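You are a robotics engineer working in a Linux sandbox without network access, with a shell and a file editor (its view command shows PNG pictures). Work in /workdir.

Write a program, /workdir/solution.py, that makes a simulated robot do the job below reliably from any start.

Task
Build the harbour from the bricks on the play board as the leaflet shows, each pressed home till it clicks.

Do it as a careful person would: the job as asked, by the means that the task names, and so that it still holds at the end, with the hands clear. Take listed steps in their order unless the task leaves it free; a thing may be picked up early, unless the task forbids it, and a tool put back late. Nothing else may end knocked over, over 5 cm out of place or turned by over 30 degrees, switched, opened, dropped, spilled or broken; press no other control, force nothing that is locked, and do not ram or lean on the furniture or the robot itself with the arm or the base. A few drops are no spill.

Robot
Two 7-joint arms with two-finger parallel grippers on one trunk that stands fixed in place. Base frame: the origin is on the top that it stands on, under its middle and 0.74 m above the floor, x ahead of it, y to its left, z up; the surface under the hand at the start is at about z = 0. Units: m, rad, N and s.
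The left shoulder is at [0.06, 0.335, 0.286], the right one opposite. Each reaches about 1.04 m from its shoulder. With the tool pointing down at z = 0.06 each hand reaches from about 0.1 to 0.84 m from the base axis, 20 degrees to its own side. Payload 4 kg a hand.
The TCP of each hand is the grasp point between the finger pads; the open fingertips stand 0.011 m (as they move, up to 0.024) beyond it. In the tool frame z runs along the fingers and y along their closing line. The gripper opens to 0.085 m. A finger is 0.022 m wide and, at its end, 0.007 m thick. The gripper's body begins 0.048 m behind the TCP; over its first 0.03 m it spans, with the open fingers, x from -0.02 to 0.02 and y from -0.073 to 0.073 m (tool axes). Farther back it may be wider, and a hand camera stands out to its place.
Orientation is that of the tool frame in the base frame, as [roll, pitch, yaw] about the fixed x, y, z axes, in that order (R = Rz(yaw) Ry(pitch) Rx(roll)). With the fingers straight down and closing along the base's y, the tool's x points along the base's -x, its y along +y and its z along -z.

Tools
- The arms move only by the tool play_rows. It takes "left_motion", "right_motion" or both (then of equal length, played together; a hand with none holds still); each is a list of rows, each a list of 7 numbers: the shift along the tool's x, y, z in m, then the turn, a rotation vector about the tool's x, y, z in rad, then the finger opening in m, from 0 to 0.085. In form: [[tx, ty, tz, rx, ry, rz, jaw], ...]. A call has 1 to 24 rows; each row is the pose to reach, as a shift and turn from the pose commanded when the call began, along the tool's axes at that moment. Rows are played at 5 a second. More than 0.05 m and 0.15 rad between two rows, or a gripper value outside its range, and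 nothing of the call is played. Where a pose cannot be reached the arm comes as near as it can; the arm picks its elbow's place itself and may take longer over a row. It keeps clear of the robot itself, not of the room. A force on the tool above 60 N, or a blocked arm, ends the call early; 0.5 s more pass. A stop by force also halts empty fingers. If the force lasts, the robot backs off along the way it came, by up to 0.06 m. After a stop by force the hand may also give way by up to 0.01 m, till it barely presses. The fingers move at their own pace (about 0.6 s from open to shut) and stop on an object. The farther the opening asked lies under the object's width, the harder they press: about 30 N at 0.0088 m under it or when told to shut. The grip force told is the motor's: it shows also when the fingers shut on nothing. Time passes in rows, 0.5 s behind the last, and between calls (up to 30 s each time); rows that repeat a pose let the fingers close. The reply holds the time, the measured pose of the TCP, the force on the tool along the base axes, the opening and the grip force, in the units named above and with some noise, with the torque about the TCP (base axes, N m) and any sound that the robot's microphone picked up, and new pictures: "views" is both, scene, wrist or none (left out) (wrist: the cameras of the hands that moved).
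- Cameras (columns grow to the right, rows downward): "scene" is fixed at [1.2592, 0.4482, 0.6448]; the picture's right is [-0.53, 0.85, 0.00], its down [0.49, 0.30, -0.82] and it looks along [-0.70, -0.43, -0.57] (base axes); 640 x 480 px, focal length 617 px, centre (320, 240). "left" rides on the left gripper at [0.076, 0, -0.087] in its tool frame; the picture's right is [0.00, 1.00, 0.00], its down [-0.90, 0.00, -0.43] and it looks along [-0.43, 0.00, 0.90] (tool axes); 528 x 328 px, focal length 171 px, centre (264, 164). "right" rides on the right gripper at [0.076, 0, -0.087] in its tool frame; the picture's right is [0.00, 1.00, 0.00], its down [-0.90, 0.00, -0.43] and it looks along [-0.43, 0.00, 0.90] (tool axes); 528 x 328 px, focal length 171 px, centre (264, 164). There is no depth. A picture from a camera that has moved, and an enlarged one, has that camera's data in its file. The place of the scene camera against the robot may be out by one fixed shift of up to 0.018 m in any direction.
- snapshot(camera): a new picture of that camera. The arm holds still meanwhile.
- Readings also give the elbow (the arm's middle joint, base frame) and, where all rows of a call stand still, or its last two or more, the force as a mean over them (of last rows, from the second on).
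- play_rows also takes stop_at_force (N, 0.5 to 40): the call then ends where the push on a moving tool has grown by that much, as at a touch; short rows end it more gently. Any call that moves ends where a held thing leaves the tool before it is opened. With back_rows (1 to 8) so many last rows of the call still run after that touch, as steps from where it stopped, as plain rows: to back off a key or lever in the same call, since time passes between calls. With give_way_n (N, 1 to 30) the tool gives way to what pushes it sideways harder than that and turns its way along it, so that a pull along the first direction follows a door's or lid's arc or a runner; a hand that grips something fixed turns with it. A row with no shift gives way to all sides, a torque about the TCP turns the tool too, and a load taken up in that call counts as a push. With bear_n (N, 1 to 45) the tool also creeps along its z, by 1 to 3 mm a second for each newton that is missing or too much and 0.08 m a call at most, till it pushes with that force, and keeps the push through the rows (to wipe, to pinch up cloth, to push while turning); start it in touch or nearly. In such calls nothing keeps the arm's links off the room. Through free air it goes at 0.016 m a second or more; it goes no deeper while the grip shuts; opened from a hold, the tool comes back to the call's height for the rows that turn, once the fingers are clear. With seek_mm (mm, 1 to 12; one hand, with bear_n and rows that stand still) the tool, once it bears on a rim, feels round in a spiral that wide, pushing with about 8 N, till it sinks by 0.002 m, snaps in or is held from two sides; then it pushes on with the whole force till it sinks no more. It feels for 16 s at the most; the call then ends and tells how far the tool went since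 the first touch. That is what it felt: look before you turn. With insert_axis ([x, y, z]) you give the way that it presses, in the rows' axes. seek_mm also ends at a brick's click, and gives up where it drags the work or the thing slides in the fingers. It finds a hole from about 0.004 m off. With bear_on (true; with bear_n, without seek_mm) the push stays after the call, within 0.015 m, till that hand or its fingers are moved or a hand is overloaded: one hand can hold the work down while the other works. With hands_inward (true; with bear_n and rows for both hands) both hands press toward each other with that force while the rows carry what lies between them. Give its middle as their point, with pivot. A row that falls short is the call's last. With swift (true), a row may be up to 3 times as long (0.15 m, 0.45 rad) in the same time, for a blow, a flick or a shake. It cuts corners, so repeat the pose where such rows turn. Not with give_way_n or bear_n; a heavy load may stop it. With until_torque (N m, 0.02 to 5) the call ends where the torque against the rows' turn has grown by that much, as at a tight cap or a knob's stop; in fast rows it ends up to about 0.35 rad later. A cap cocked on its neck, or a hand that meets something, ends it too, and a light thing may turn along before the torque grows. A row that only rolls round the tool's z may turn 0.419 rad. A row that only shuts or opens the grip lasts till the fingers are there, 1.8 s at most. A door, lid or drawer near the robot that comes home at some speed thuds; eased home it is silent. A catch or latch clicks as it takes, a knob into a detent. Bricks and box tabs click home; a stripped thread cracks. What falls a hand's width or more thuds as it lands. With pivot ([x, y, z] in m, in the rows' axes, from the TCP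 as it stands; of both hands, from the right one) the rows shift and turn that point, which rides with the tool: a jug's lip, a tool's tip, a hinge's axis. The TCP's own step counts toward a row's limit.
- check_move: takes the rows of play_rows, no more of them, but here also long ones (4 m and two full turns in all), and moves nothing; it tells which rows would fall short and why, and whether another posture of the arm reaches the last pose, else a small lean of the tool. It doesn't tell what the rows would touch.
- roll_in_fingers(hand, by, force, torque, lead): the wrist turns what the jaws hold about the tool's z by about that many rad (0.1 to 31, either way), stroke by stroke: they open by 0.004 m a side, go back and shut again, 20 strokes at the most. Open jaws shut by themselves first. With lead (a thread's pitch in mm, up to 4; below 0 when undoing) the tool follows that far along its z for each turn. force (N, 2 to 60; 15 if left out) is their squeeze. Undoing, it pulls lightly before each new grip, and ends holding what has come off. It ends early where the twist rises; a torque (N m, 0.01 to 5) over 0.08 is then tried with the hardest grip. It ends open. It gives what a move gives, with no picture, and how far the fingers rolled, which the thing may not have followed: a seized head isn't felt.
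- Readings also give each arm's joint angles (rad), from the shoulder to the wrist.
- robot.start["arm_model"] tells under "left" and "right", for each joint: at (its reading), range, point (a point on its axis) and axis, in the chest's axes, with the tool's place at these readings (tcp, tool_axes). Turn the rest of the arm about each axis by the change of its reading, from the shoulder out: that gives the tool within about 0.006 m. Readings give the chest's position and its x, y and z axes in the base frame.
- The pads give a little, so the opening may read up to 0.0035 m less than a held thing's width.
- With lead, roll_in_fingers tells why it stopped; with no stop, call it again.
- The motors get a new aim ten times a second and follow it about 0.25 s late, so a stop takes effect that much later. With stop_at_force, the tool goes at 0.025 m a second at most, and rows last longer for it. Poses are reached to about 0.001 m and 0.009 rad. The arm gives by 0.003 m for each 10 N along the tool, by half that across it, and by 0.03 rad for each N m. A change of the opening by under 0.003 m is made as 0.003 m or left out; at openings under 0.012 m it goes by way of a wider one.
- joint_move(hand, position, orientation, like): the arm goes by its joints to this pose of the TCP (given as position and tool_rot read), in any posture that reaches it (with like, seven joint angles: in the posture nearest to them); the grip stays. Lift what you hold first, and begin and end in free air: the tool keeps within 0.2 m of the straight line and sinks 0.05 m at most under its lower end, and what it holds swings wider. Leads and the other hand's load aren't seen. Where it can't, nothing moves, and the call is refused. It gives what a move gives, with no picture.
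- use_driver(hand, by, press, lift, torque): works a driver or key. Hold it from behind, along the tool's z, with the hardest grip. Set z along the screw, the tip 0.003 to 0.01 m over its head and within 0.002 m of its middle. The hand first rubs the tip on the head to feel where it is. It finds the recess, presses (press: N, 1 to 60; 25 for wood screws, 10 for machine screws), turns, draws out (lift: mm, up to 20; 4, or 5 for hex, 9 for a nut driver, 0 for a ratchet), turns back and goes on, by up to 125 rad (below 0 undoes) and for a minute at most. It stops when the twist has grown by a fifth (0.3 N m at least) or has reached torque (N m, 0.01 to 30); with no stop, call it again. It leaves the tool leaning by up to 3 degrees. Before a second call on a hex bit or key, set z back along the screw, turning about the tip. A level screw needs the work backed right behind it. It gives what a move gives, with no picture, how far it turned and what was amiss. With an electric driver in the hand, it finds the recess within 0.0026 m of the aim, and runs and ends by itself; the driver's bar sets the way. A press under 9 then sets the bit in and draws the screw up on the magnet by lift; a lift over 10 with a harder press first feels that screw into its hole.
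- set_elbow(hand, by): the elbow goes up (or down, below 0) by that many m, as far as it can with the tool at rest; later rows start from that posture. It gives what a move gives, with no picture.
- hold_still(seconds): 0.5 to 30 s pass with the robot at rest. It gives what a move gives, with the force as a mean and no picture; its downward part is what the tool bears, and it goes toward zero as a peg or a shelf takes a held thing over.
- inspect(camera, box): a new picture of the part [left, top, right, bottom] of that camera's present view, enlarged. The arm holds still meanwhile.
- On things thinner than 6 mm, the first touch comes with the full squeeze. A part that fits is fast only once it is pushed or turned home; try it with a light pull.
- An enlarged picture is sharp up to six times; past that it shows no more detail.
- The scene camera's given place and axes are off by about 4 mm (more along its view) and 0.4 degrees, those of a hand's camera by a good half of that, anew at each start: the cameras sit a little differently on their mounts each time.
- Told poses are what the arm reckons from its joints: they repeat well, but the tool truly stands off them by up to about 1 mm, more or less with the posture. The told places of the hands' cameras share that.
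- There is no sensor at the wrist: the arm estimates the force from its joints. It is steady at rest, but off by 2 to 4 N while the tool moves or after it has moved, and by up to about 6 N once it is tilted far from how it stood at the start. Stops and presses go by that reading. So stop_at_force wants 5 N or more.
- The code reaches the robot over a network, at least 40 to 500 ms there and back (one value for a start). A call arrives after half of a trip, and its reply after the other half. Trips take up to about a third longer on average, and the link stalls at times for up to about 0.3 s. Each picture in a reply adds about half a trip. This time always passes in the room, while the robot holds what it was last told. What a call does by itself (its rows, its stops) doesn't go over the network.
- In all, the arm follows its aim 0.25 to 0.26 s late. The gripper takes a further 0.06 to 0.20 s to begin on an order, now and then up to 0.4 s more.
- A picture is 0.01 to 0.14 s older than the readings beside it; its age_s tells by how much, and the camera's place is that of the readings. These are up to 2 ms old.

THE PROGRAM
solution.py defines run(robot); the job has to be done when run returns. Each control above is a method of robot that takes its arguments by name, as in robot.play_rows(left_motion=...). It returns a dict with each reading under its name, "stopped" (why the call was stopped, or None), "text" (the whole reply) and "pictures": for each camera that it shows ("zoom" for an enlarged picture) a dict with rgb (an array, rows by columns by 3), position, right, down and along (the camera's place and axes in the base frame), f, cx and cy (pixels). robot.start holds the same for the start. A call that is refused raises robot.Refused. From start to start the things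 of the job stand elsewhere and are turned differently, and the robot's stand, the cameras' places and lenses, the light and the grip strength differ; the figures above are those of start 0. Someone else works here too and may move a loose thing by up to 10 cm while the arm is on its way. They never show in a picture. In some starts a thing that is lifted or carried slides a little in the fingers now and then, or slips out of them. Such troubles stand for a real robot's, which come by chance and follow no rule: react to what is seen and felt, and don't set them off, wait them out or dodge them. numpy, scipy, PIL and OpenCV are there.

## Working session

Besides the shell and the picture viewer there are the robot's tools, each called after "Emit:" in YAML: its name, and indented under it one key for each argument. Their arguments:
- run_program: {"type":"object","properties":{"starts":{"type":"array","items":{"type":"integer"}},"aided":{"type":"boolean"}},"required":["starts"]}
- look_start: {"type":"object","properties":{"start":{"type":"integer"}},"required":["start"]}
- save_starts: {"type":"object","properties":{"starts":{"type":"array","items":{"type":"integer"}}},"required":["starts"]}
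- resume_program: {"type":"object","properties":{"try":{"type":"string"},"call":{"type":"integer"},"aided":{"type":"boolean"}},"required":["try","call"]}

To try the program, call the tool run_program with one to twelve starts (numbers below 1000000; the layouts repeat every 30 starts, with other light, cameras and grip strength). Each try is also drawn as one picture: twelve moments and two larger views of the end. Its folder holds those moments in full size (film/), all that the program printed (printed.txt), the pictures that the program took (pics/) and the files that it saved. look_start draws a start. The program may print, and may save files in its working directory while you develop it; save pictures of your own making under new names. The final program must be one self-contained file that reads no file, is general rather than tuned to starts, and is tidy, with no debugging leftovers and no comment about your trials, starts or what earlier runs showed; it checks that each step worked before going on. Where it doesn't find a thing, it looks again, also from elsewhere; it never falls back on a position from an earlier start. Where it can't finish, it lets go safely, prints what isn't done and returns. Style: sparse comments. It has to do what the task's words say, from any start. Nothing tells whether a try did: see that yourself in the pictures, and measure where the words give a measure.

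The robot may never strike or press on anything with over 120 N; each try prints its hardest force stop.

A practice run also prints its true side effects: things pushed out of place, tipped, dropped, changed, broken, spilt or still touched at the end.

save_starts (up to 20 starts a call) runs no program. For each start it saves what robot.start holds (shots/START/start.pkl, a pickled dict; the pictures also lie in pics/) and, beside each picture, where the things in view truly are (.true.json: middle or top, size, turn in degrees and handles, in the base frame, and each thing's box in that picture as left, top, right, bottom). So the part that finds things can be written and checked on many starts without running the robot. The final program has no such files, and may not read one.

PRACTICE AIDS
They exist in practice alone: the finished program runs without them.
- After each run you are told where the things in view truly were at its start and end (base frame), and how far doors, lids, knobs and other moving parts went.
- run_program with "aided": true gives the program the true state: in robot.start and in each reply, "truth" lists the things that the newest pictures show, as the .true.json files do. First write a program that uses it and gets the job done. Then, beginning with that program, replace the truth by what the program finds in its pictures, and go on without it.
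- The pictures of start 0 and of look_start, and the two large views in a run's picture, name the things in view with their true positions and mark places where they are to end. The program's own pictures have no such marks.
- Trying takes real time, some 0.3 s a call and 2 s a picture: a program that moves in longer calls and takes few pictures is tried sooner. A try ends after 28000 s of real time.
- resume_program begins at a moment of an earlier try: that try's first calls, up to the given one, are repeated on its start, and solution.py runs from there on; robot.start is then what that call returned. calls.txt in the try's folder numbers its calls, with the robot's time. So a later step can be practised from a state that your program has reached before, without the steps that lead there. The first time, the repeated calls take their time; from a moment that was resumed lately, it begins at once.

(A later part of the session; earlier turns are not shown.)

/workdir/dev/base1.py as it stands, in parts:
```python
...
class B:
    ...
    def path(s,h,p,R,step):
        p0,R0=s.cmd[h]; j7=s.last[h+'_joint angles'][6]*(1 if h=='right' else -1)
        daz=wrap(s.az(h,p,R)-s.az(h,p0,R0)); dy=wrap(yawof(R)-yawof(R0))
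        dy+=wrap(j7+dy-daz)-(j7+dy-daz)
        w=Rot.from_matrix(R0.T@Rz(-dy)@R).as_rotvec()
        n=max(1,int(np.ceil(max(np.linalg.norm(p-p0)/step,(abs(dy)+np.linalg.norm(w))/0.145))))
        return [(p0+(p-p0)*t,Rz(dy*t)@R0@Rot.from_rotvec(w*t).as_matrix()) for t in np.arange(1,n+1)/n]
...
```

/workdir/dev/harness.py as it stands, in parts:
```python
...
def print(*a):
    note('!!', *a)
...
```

View /workdir/v/ends.png

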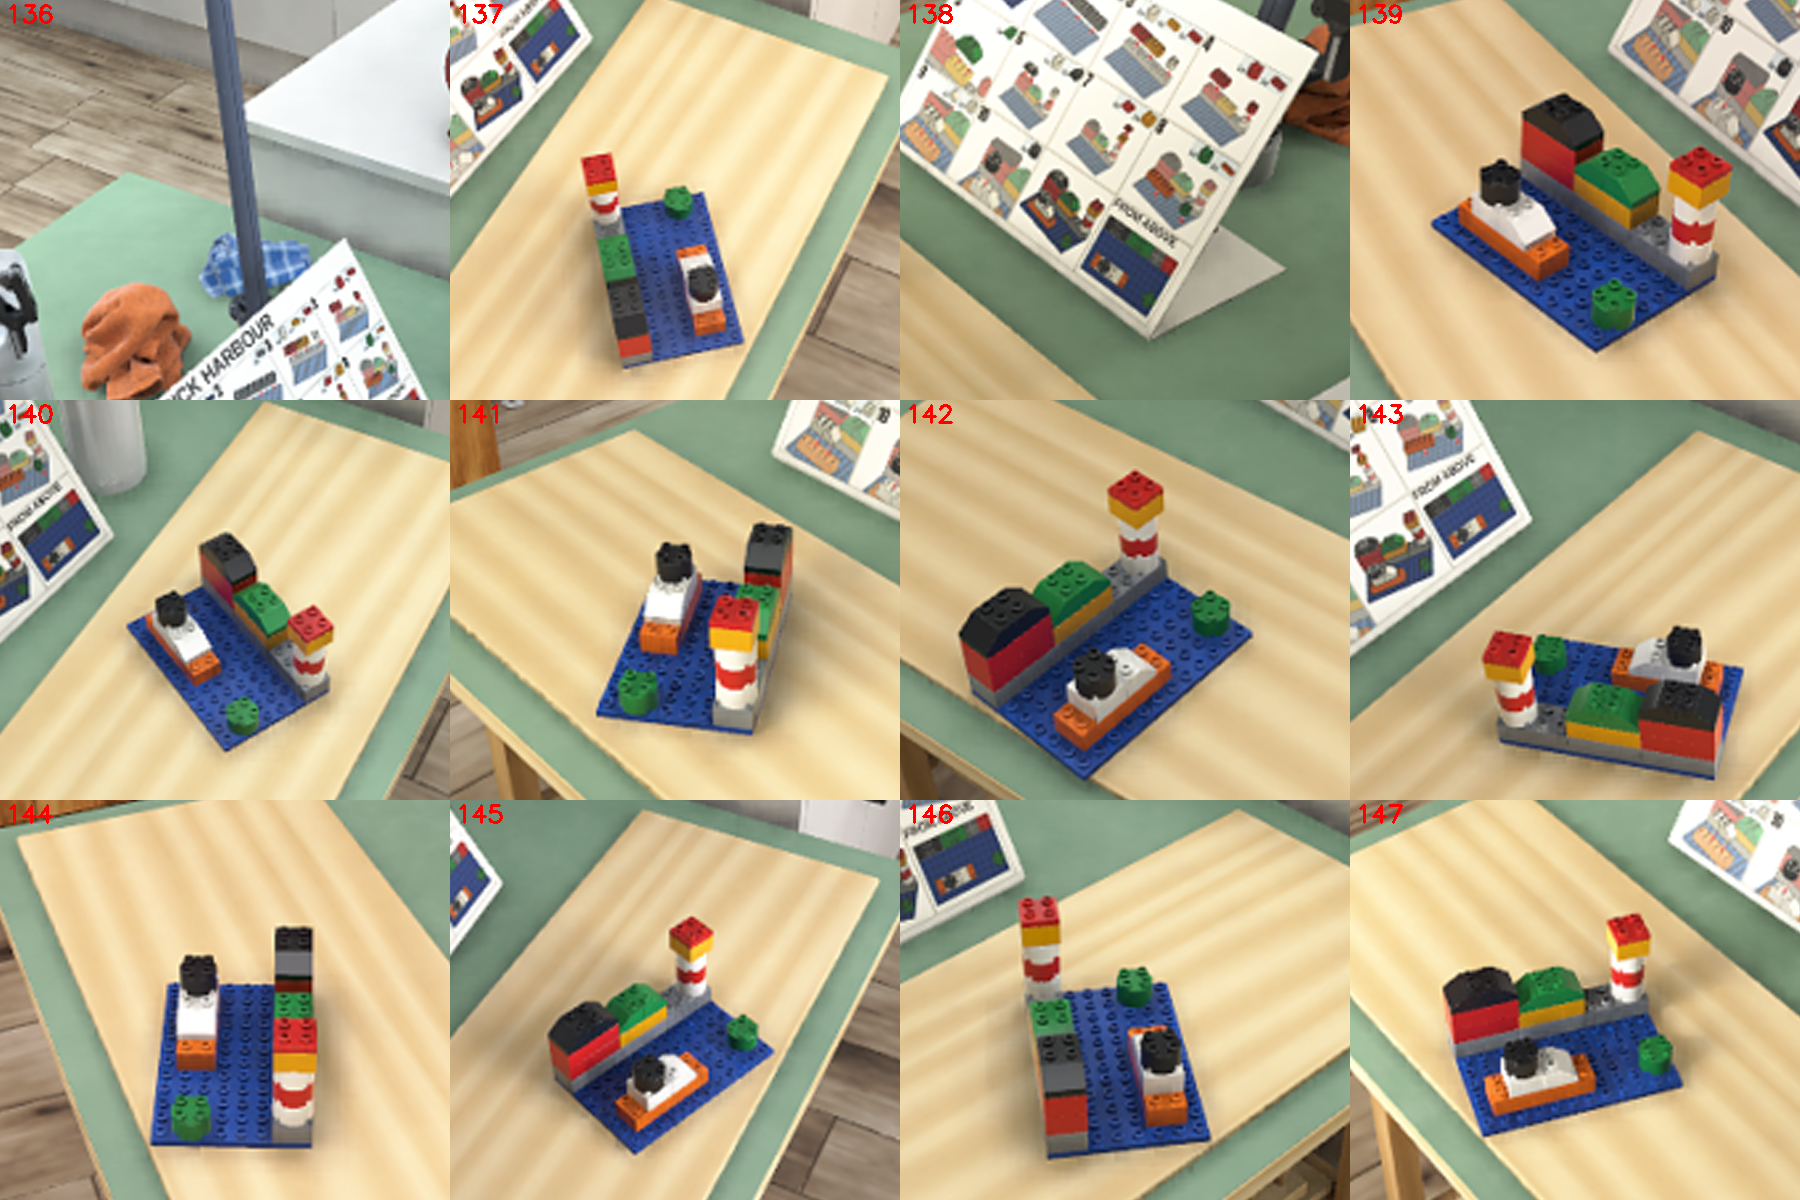

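```bash
cd /workdir && python3 - <<'E'
import glob
from PIL import Image
ims=[Image.open(sorted(glob.glob(f'runs/027_start{s}/film/*.png'))[-1]).convert('RGB').resize((960,600),Image.BICUBIC) for s in (136,138)]
o=Image.new('RGB',(1920,600))
for i,m in enumerate(ims): o.paste(m,(960*i,0))
o.save('v/two.png')
E
ls runs/027_start136/film; ls runs/027_start144/pics | wc -l; ls runs/027_start144/pics | head -5
```

```text
00_0s.png
01_23s.png
02_92s.png
03_142s.png
04_188s.png
05_235s.png
06_337s.png
07_420s.png
08_525s.png
09_651s.png
10_893s.png
11_1034s.png
408
000_left.json
000_left.png
000_right.json
000_right.png
000_scene.json
```

View /workdir/v/two.png

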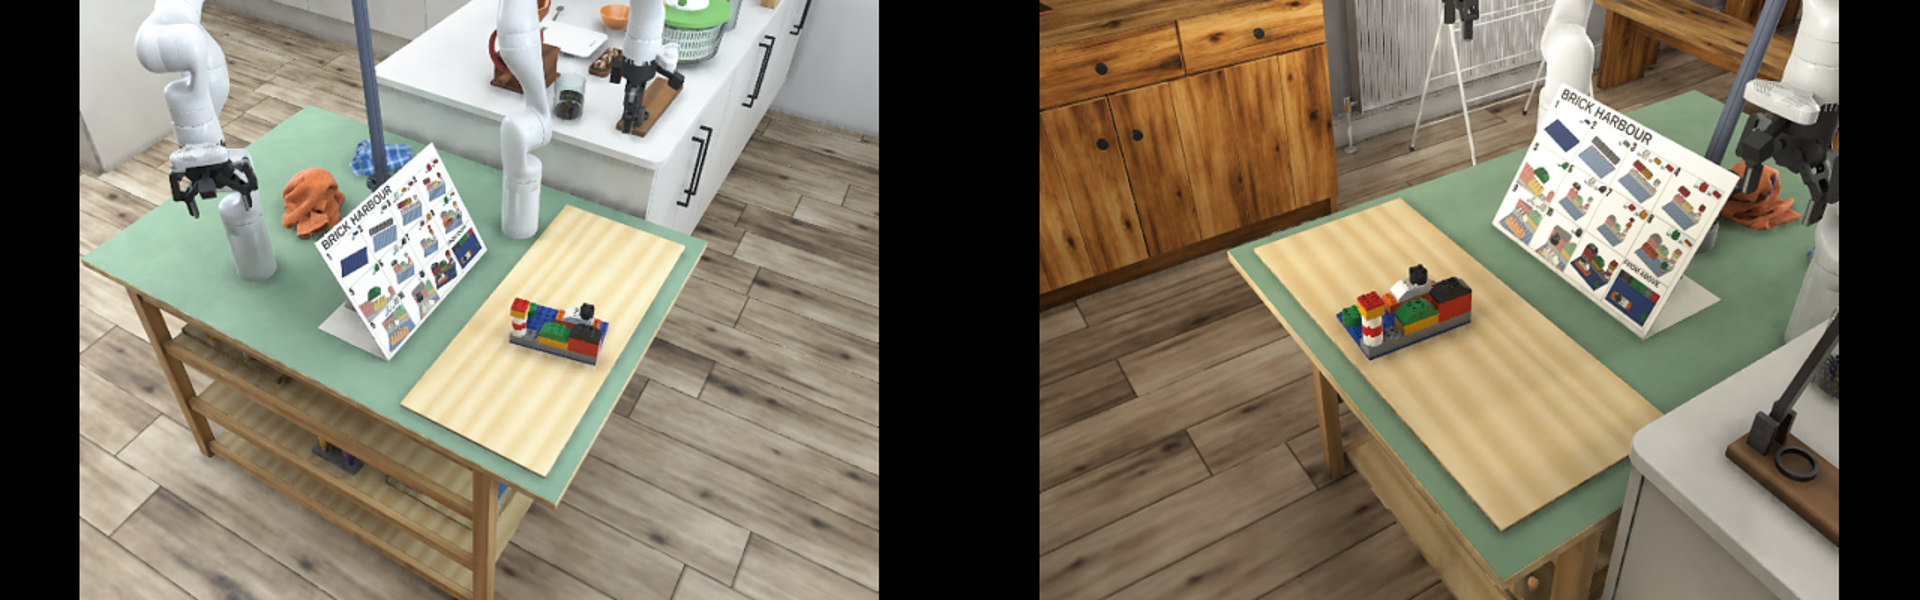

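```bash
cd /workdir && ls runs/027_start144/pics | grep png | sed -n 1,30p | tr '\n' ' '; echo; cat runs/027_start144/pics/$(ls runs/027_start144/pics | grep json | sed -n 20p) | head -c 700; echo; for s in 137 138 141 144; do echo == $s; awk '{printf "%s", ($4=="play_rows"?"p":($4=="inspect"?"i":($4=="snapshot"?"S":($4=="set_elbow"?"e":"J"))))} NR%100==0{print ""}' runs/027_start$s/calls.txt; echo; done
```

```text
000_left.png 000_right.png 000_scene.png 001_zoom.png 002_zoom.png 003_scene.png 013_left.png 017_right.png 021_zoom.png 022_zoom.png 023_zoom.png 024_zoom.png 025_zoom.png 026_zoom.png 028_zoom.png 029_zoom.png 031_zoom.png 037_zoom.png 038_zoom.png 039_zoom.png 040_zoom.png 041_zoom.png 042_zoom.png 044_zoom.png 045_zoom.png 048_left.png 049_zoom.png 050_zoom.png 053_zoom.png 055_zoom.png 
{"position": [0.6198, 0.1887, 0.4449], "right": [-0.2438, -0.9698, 0.0016], "down": [-0.8738, 0.2204, 0.4335], "along": [-0.4208, 0.1043, -0.9012], "f": 1027.2, "cx": 360.0, "cy": 296.0, "age_s": 0.022}
== 137
iiSppppSppSpiiiiiiippiiiiiiiiipSiipSpppppSiipipipppipSipipppppippipipppipSipippppppippipipppppppiipi
pipppippSipippppppipipipppipSipipppppppippipipppipSipippppppippippppppppippipipppipSipipppppippipipp
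pipSipippppppipJpipipiipipipppipSipipppppipipipppipSipipppppipipipppipSipipppppppipipipppippSipipppp
ppippipipppipSipipppppippppppppipJpipipppipSipipppppippipipppipSipipppppippipipppippipppppppipipppip
SipipppppippipipppipSipipppppppippipppppppppppippipipppippSipipppppippipipppipSipipppipppppipipipppi
pSipipppppippipipppipSipipppppipp
== 138
iiSppppSppSppiiiiiiiiippiiiiiiippSiippipipppipSipipppppppippipipppipSipippppppippipipppipppppipppppp
ipipppipSipipppppppippipipppipSipipppppppipJpipipppipSipippppppippipipppipSipipppppipppipipppipSipip
pppppippipipppipSipipppppippipipppipSipippppppippipppppppppipipipppipSipippppppippipipppipSipipppppp
pippipppppppippipipppipSipipppppipipipppipSipipppppippipipppipSipipppppippipipppipSipippppppippipppp
ppppippipipppppppiiipipipppipSipipppppppippipppppppppppippipipppipSipipppppippipipppipSipippppppppip
pipppppppipipipppipSipipppppippipipppippSipipppppipp
== 141
iiSppJpppSppSppiiiiiiiiiipJpiiiiiiippSiipipipppipSipippppppippipipppipSipippppppipipipppipippppppipi
pppipSipipppppppippipipppipSipippppppipJpipipppipSipipppppppippipipppipSipipppppippipipppipSipippppp
ippipppppppppppippipipppipSipippppppipipipppipSipipppppippipipppipSipipppipppppipipipppipSipipppppip
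pipipppipSipipppppipppipipppipSipipppppippipipppipSipipppppippipipppipSipippppppippipipppipSipippppp
ppippipppppppppppippipipppipSipipppppippipipppipSipipppppipipipppippSipipppppipppipipppipppppSiiipip
ipppipSipipppppipp
== 144
iiSppJpppSppSppiiiiiiiiipJpiiiiiiiipSiipipipppipSipippppppipppipipppipSipipppppppippppipipipppipppip
ppppipipppipSipippppppippipipppipSipippppppipipipppipSipippppppippipipppipSipipppppipipipppipSipippp
ipppipppppppippppipppippppppippipipppippSipipppppipppipipppippSipipppppipipipppipSipipppppippipipppi
pSipipppppippipipppipSipipppppipipipppipppppepippppppppipipppipSipipppppipipipppipSipipppppippipipii
pipipppipSipipppppippipipppipSipipppppppippipppppppppppippipipppippppppSiippiipipipppipSipipppppippi
pipppipppppipppppSiiipipipppipSipipppppipipipppippSipipppppippipipppipSipipppppipp
```

```bash
cd /workdir && python3 - <<'E'
import glob,cv2,numpy as np,os
rows=[]
for s,a,b in ((137,84,104),(138,405,426),(141,480,502),(144,460,482),(144,502,526)):
    fs=[f for f in sorted(glob.glob(f'runs/027_start{s}/pics/*.png')) if a<=int(os.path.basename(f).split('_')[0])<=b][:7]
    t=[]
    for f in fs:
        im=cv2.resize(cv2.imread(f),(280,190),interpolation=cv2.INTER_AREA)
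        cv2.putText(im,f'{s}:{os.path.basename(f)[:3]}',(4,18),0,0.6,(0,0,255),2); t.append(im)
    while len(t)<7: t.append(t[0]*0)
    rows.append(np.hstack(t))
cv2.imwrite('v/retries.png',np.vstack(rows))
E
```

```text
(no output)
```

View /workdir/v/retries.png

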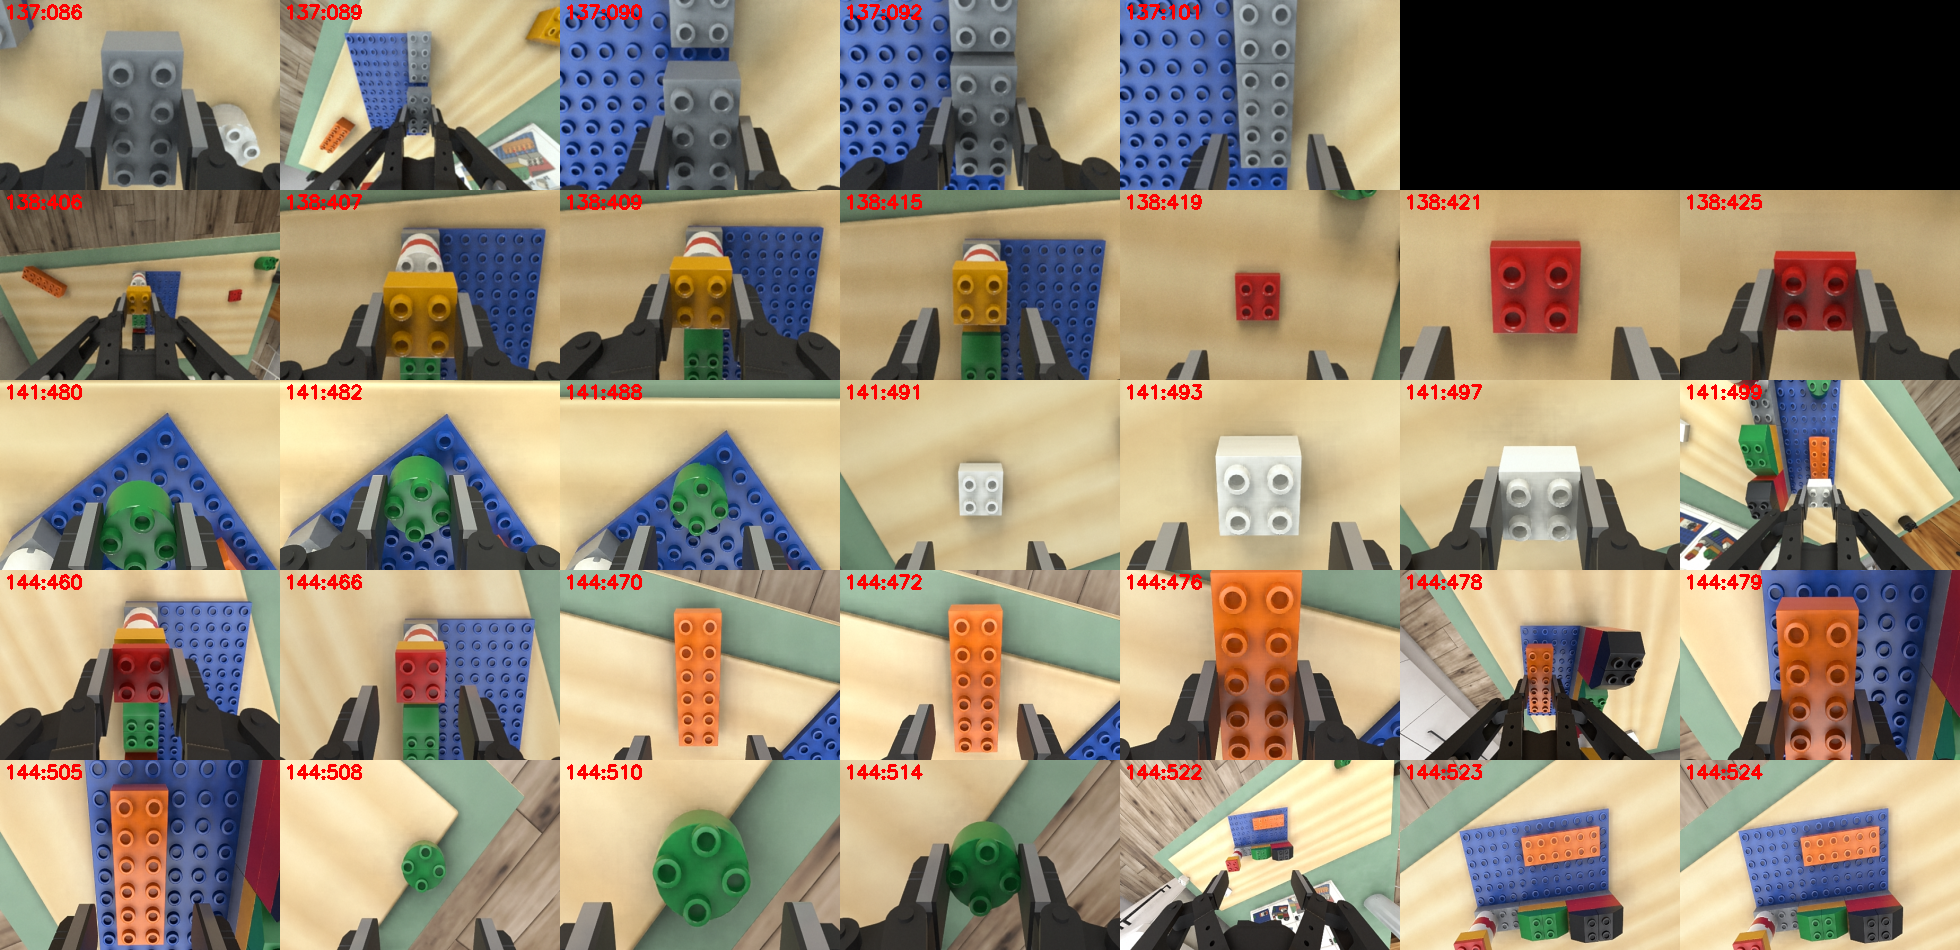

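```bash
cd /workdir && python3 - <<'E'
import glob,cv2,numpy as np,os
rows=[]
for s,a,b in ((137,82,104),(138,405,426),(141,482,502),(144,462,482),(144,502,526)):
    calls=[l.split() for l in open(f'runs/027_start{s}/calls.txt')]
    pc=[int(c[0]) for c in calls if c[3] in('inspect','snapshot')]
    fs=[f for f in sorted(glob.glob(f'runs/027_start{s}/pics/*.png')) if not os.path.basename(f).startswith('000')]
    print(s,len(pc),len(fs))
    t=[]
    for c,f in [(c,f) for c,f in zip(pc,fs) if a<=c<=b][:7]:
        im=cv2.resize(cv2.imread(f),(280,190),interpolation=cv2.INTER_AREA)
        cv2.putText(im,f'{s}:{c}',(4,18),0,0.6,(0,0,255),2); t.append(im)
    while len(t)<7: t.append(t[0]*0)
    rows.append(np.hstack(t))
cv2.imwrite('v/retries.png',np.vstack(rows))
E
```

```text
137 186 186
138 183 183
141 181 181
144 201 201
144 201 201
```

View /workdir/v/retries.png

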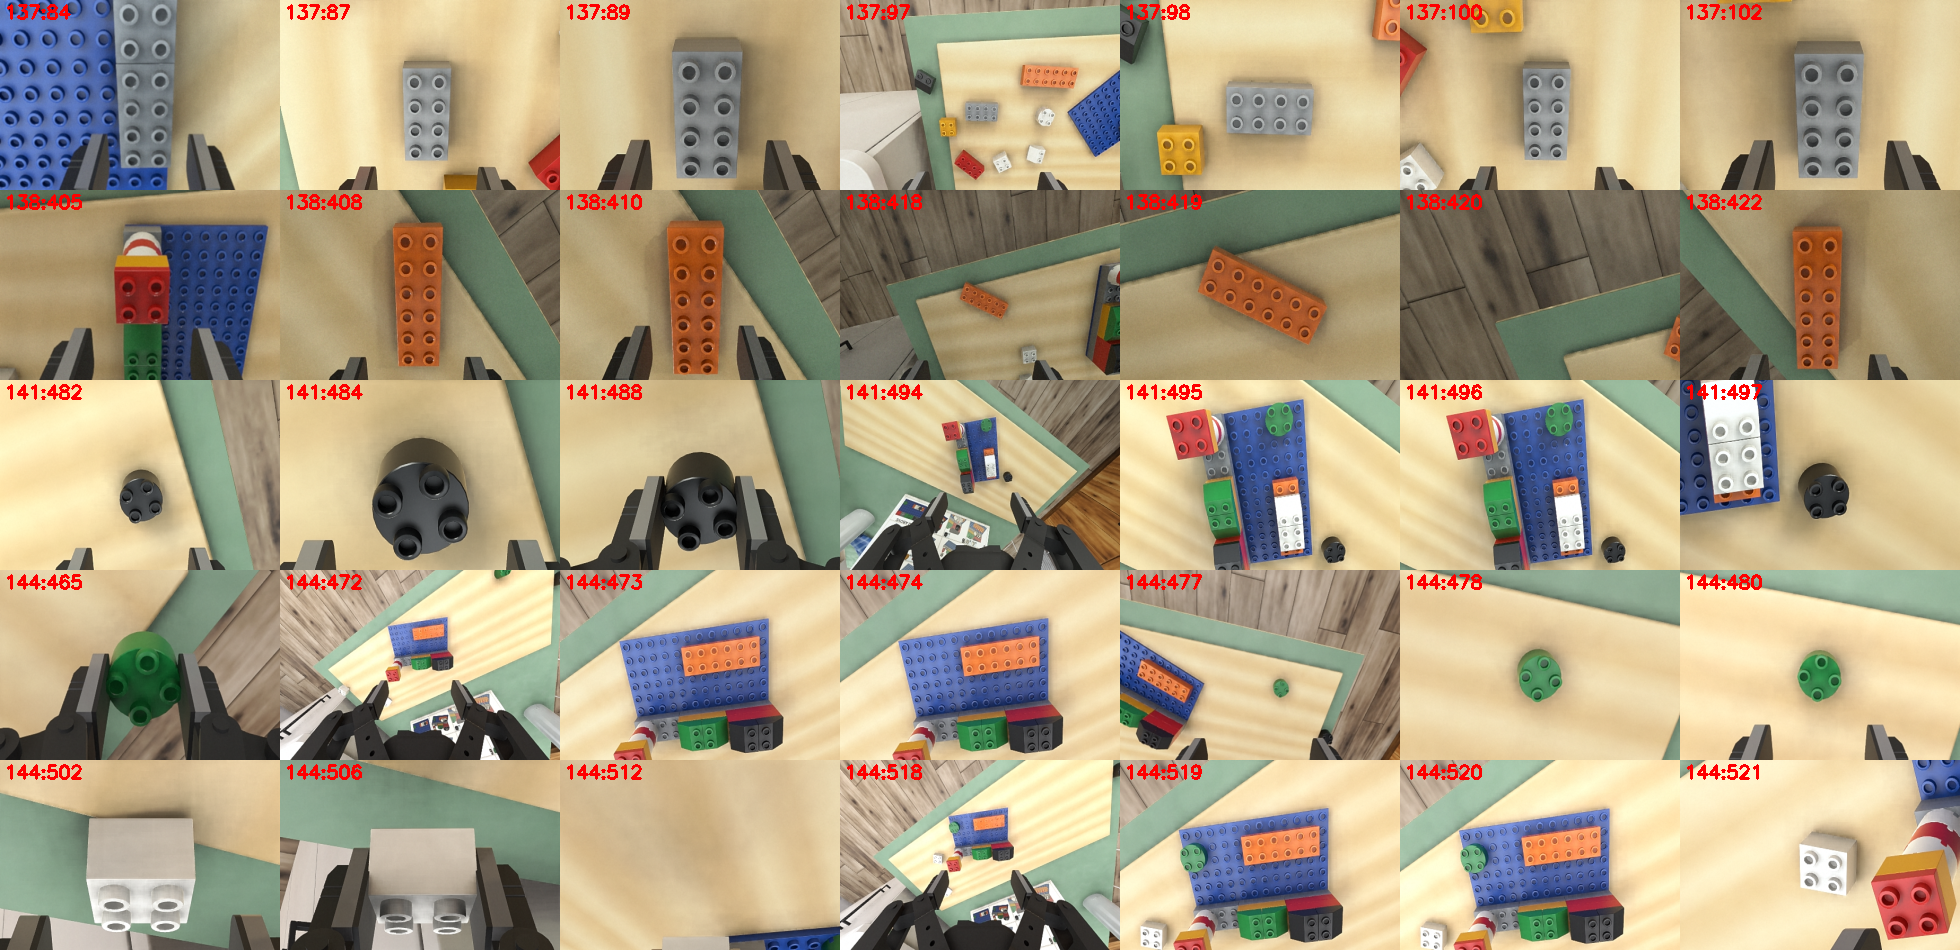

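```bash
cd /workdir && cmp solution.py runs/027_start147/solution.py && cmp solution.py runs/027_start136/solution.py && echo identical; cat runs/027_start*/printed.txt | sort | uniq -c
```

```text
identical
     12 The harbour is built.
      1 the grey 2x4 was not lifted; trying again
      1 the orange 2x6 was not lifted; trying again
      2 the right hand was stopped on its way; trying again
      1 the white 2x2 was not put down; trying again
```

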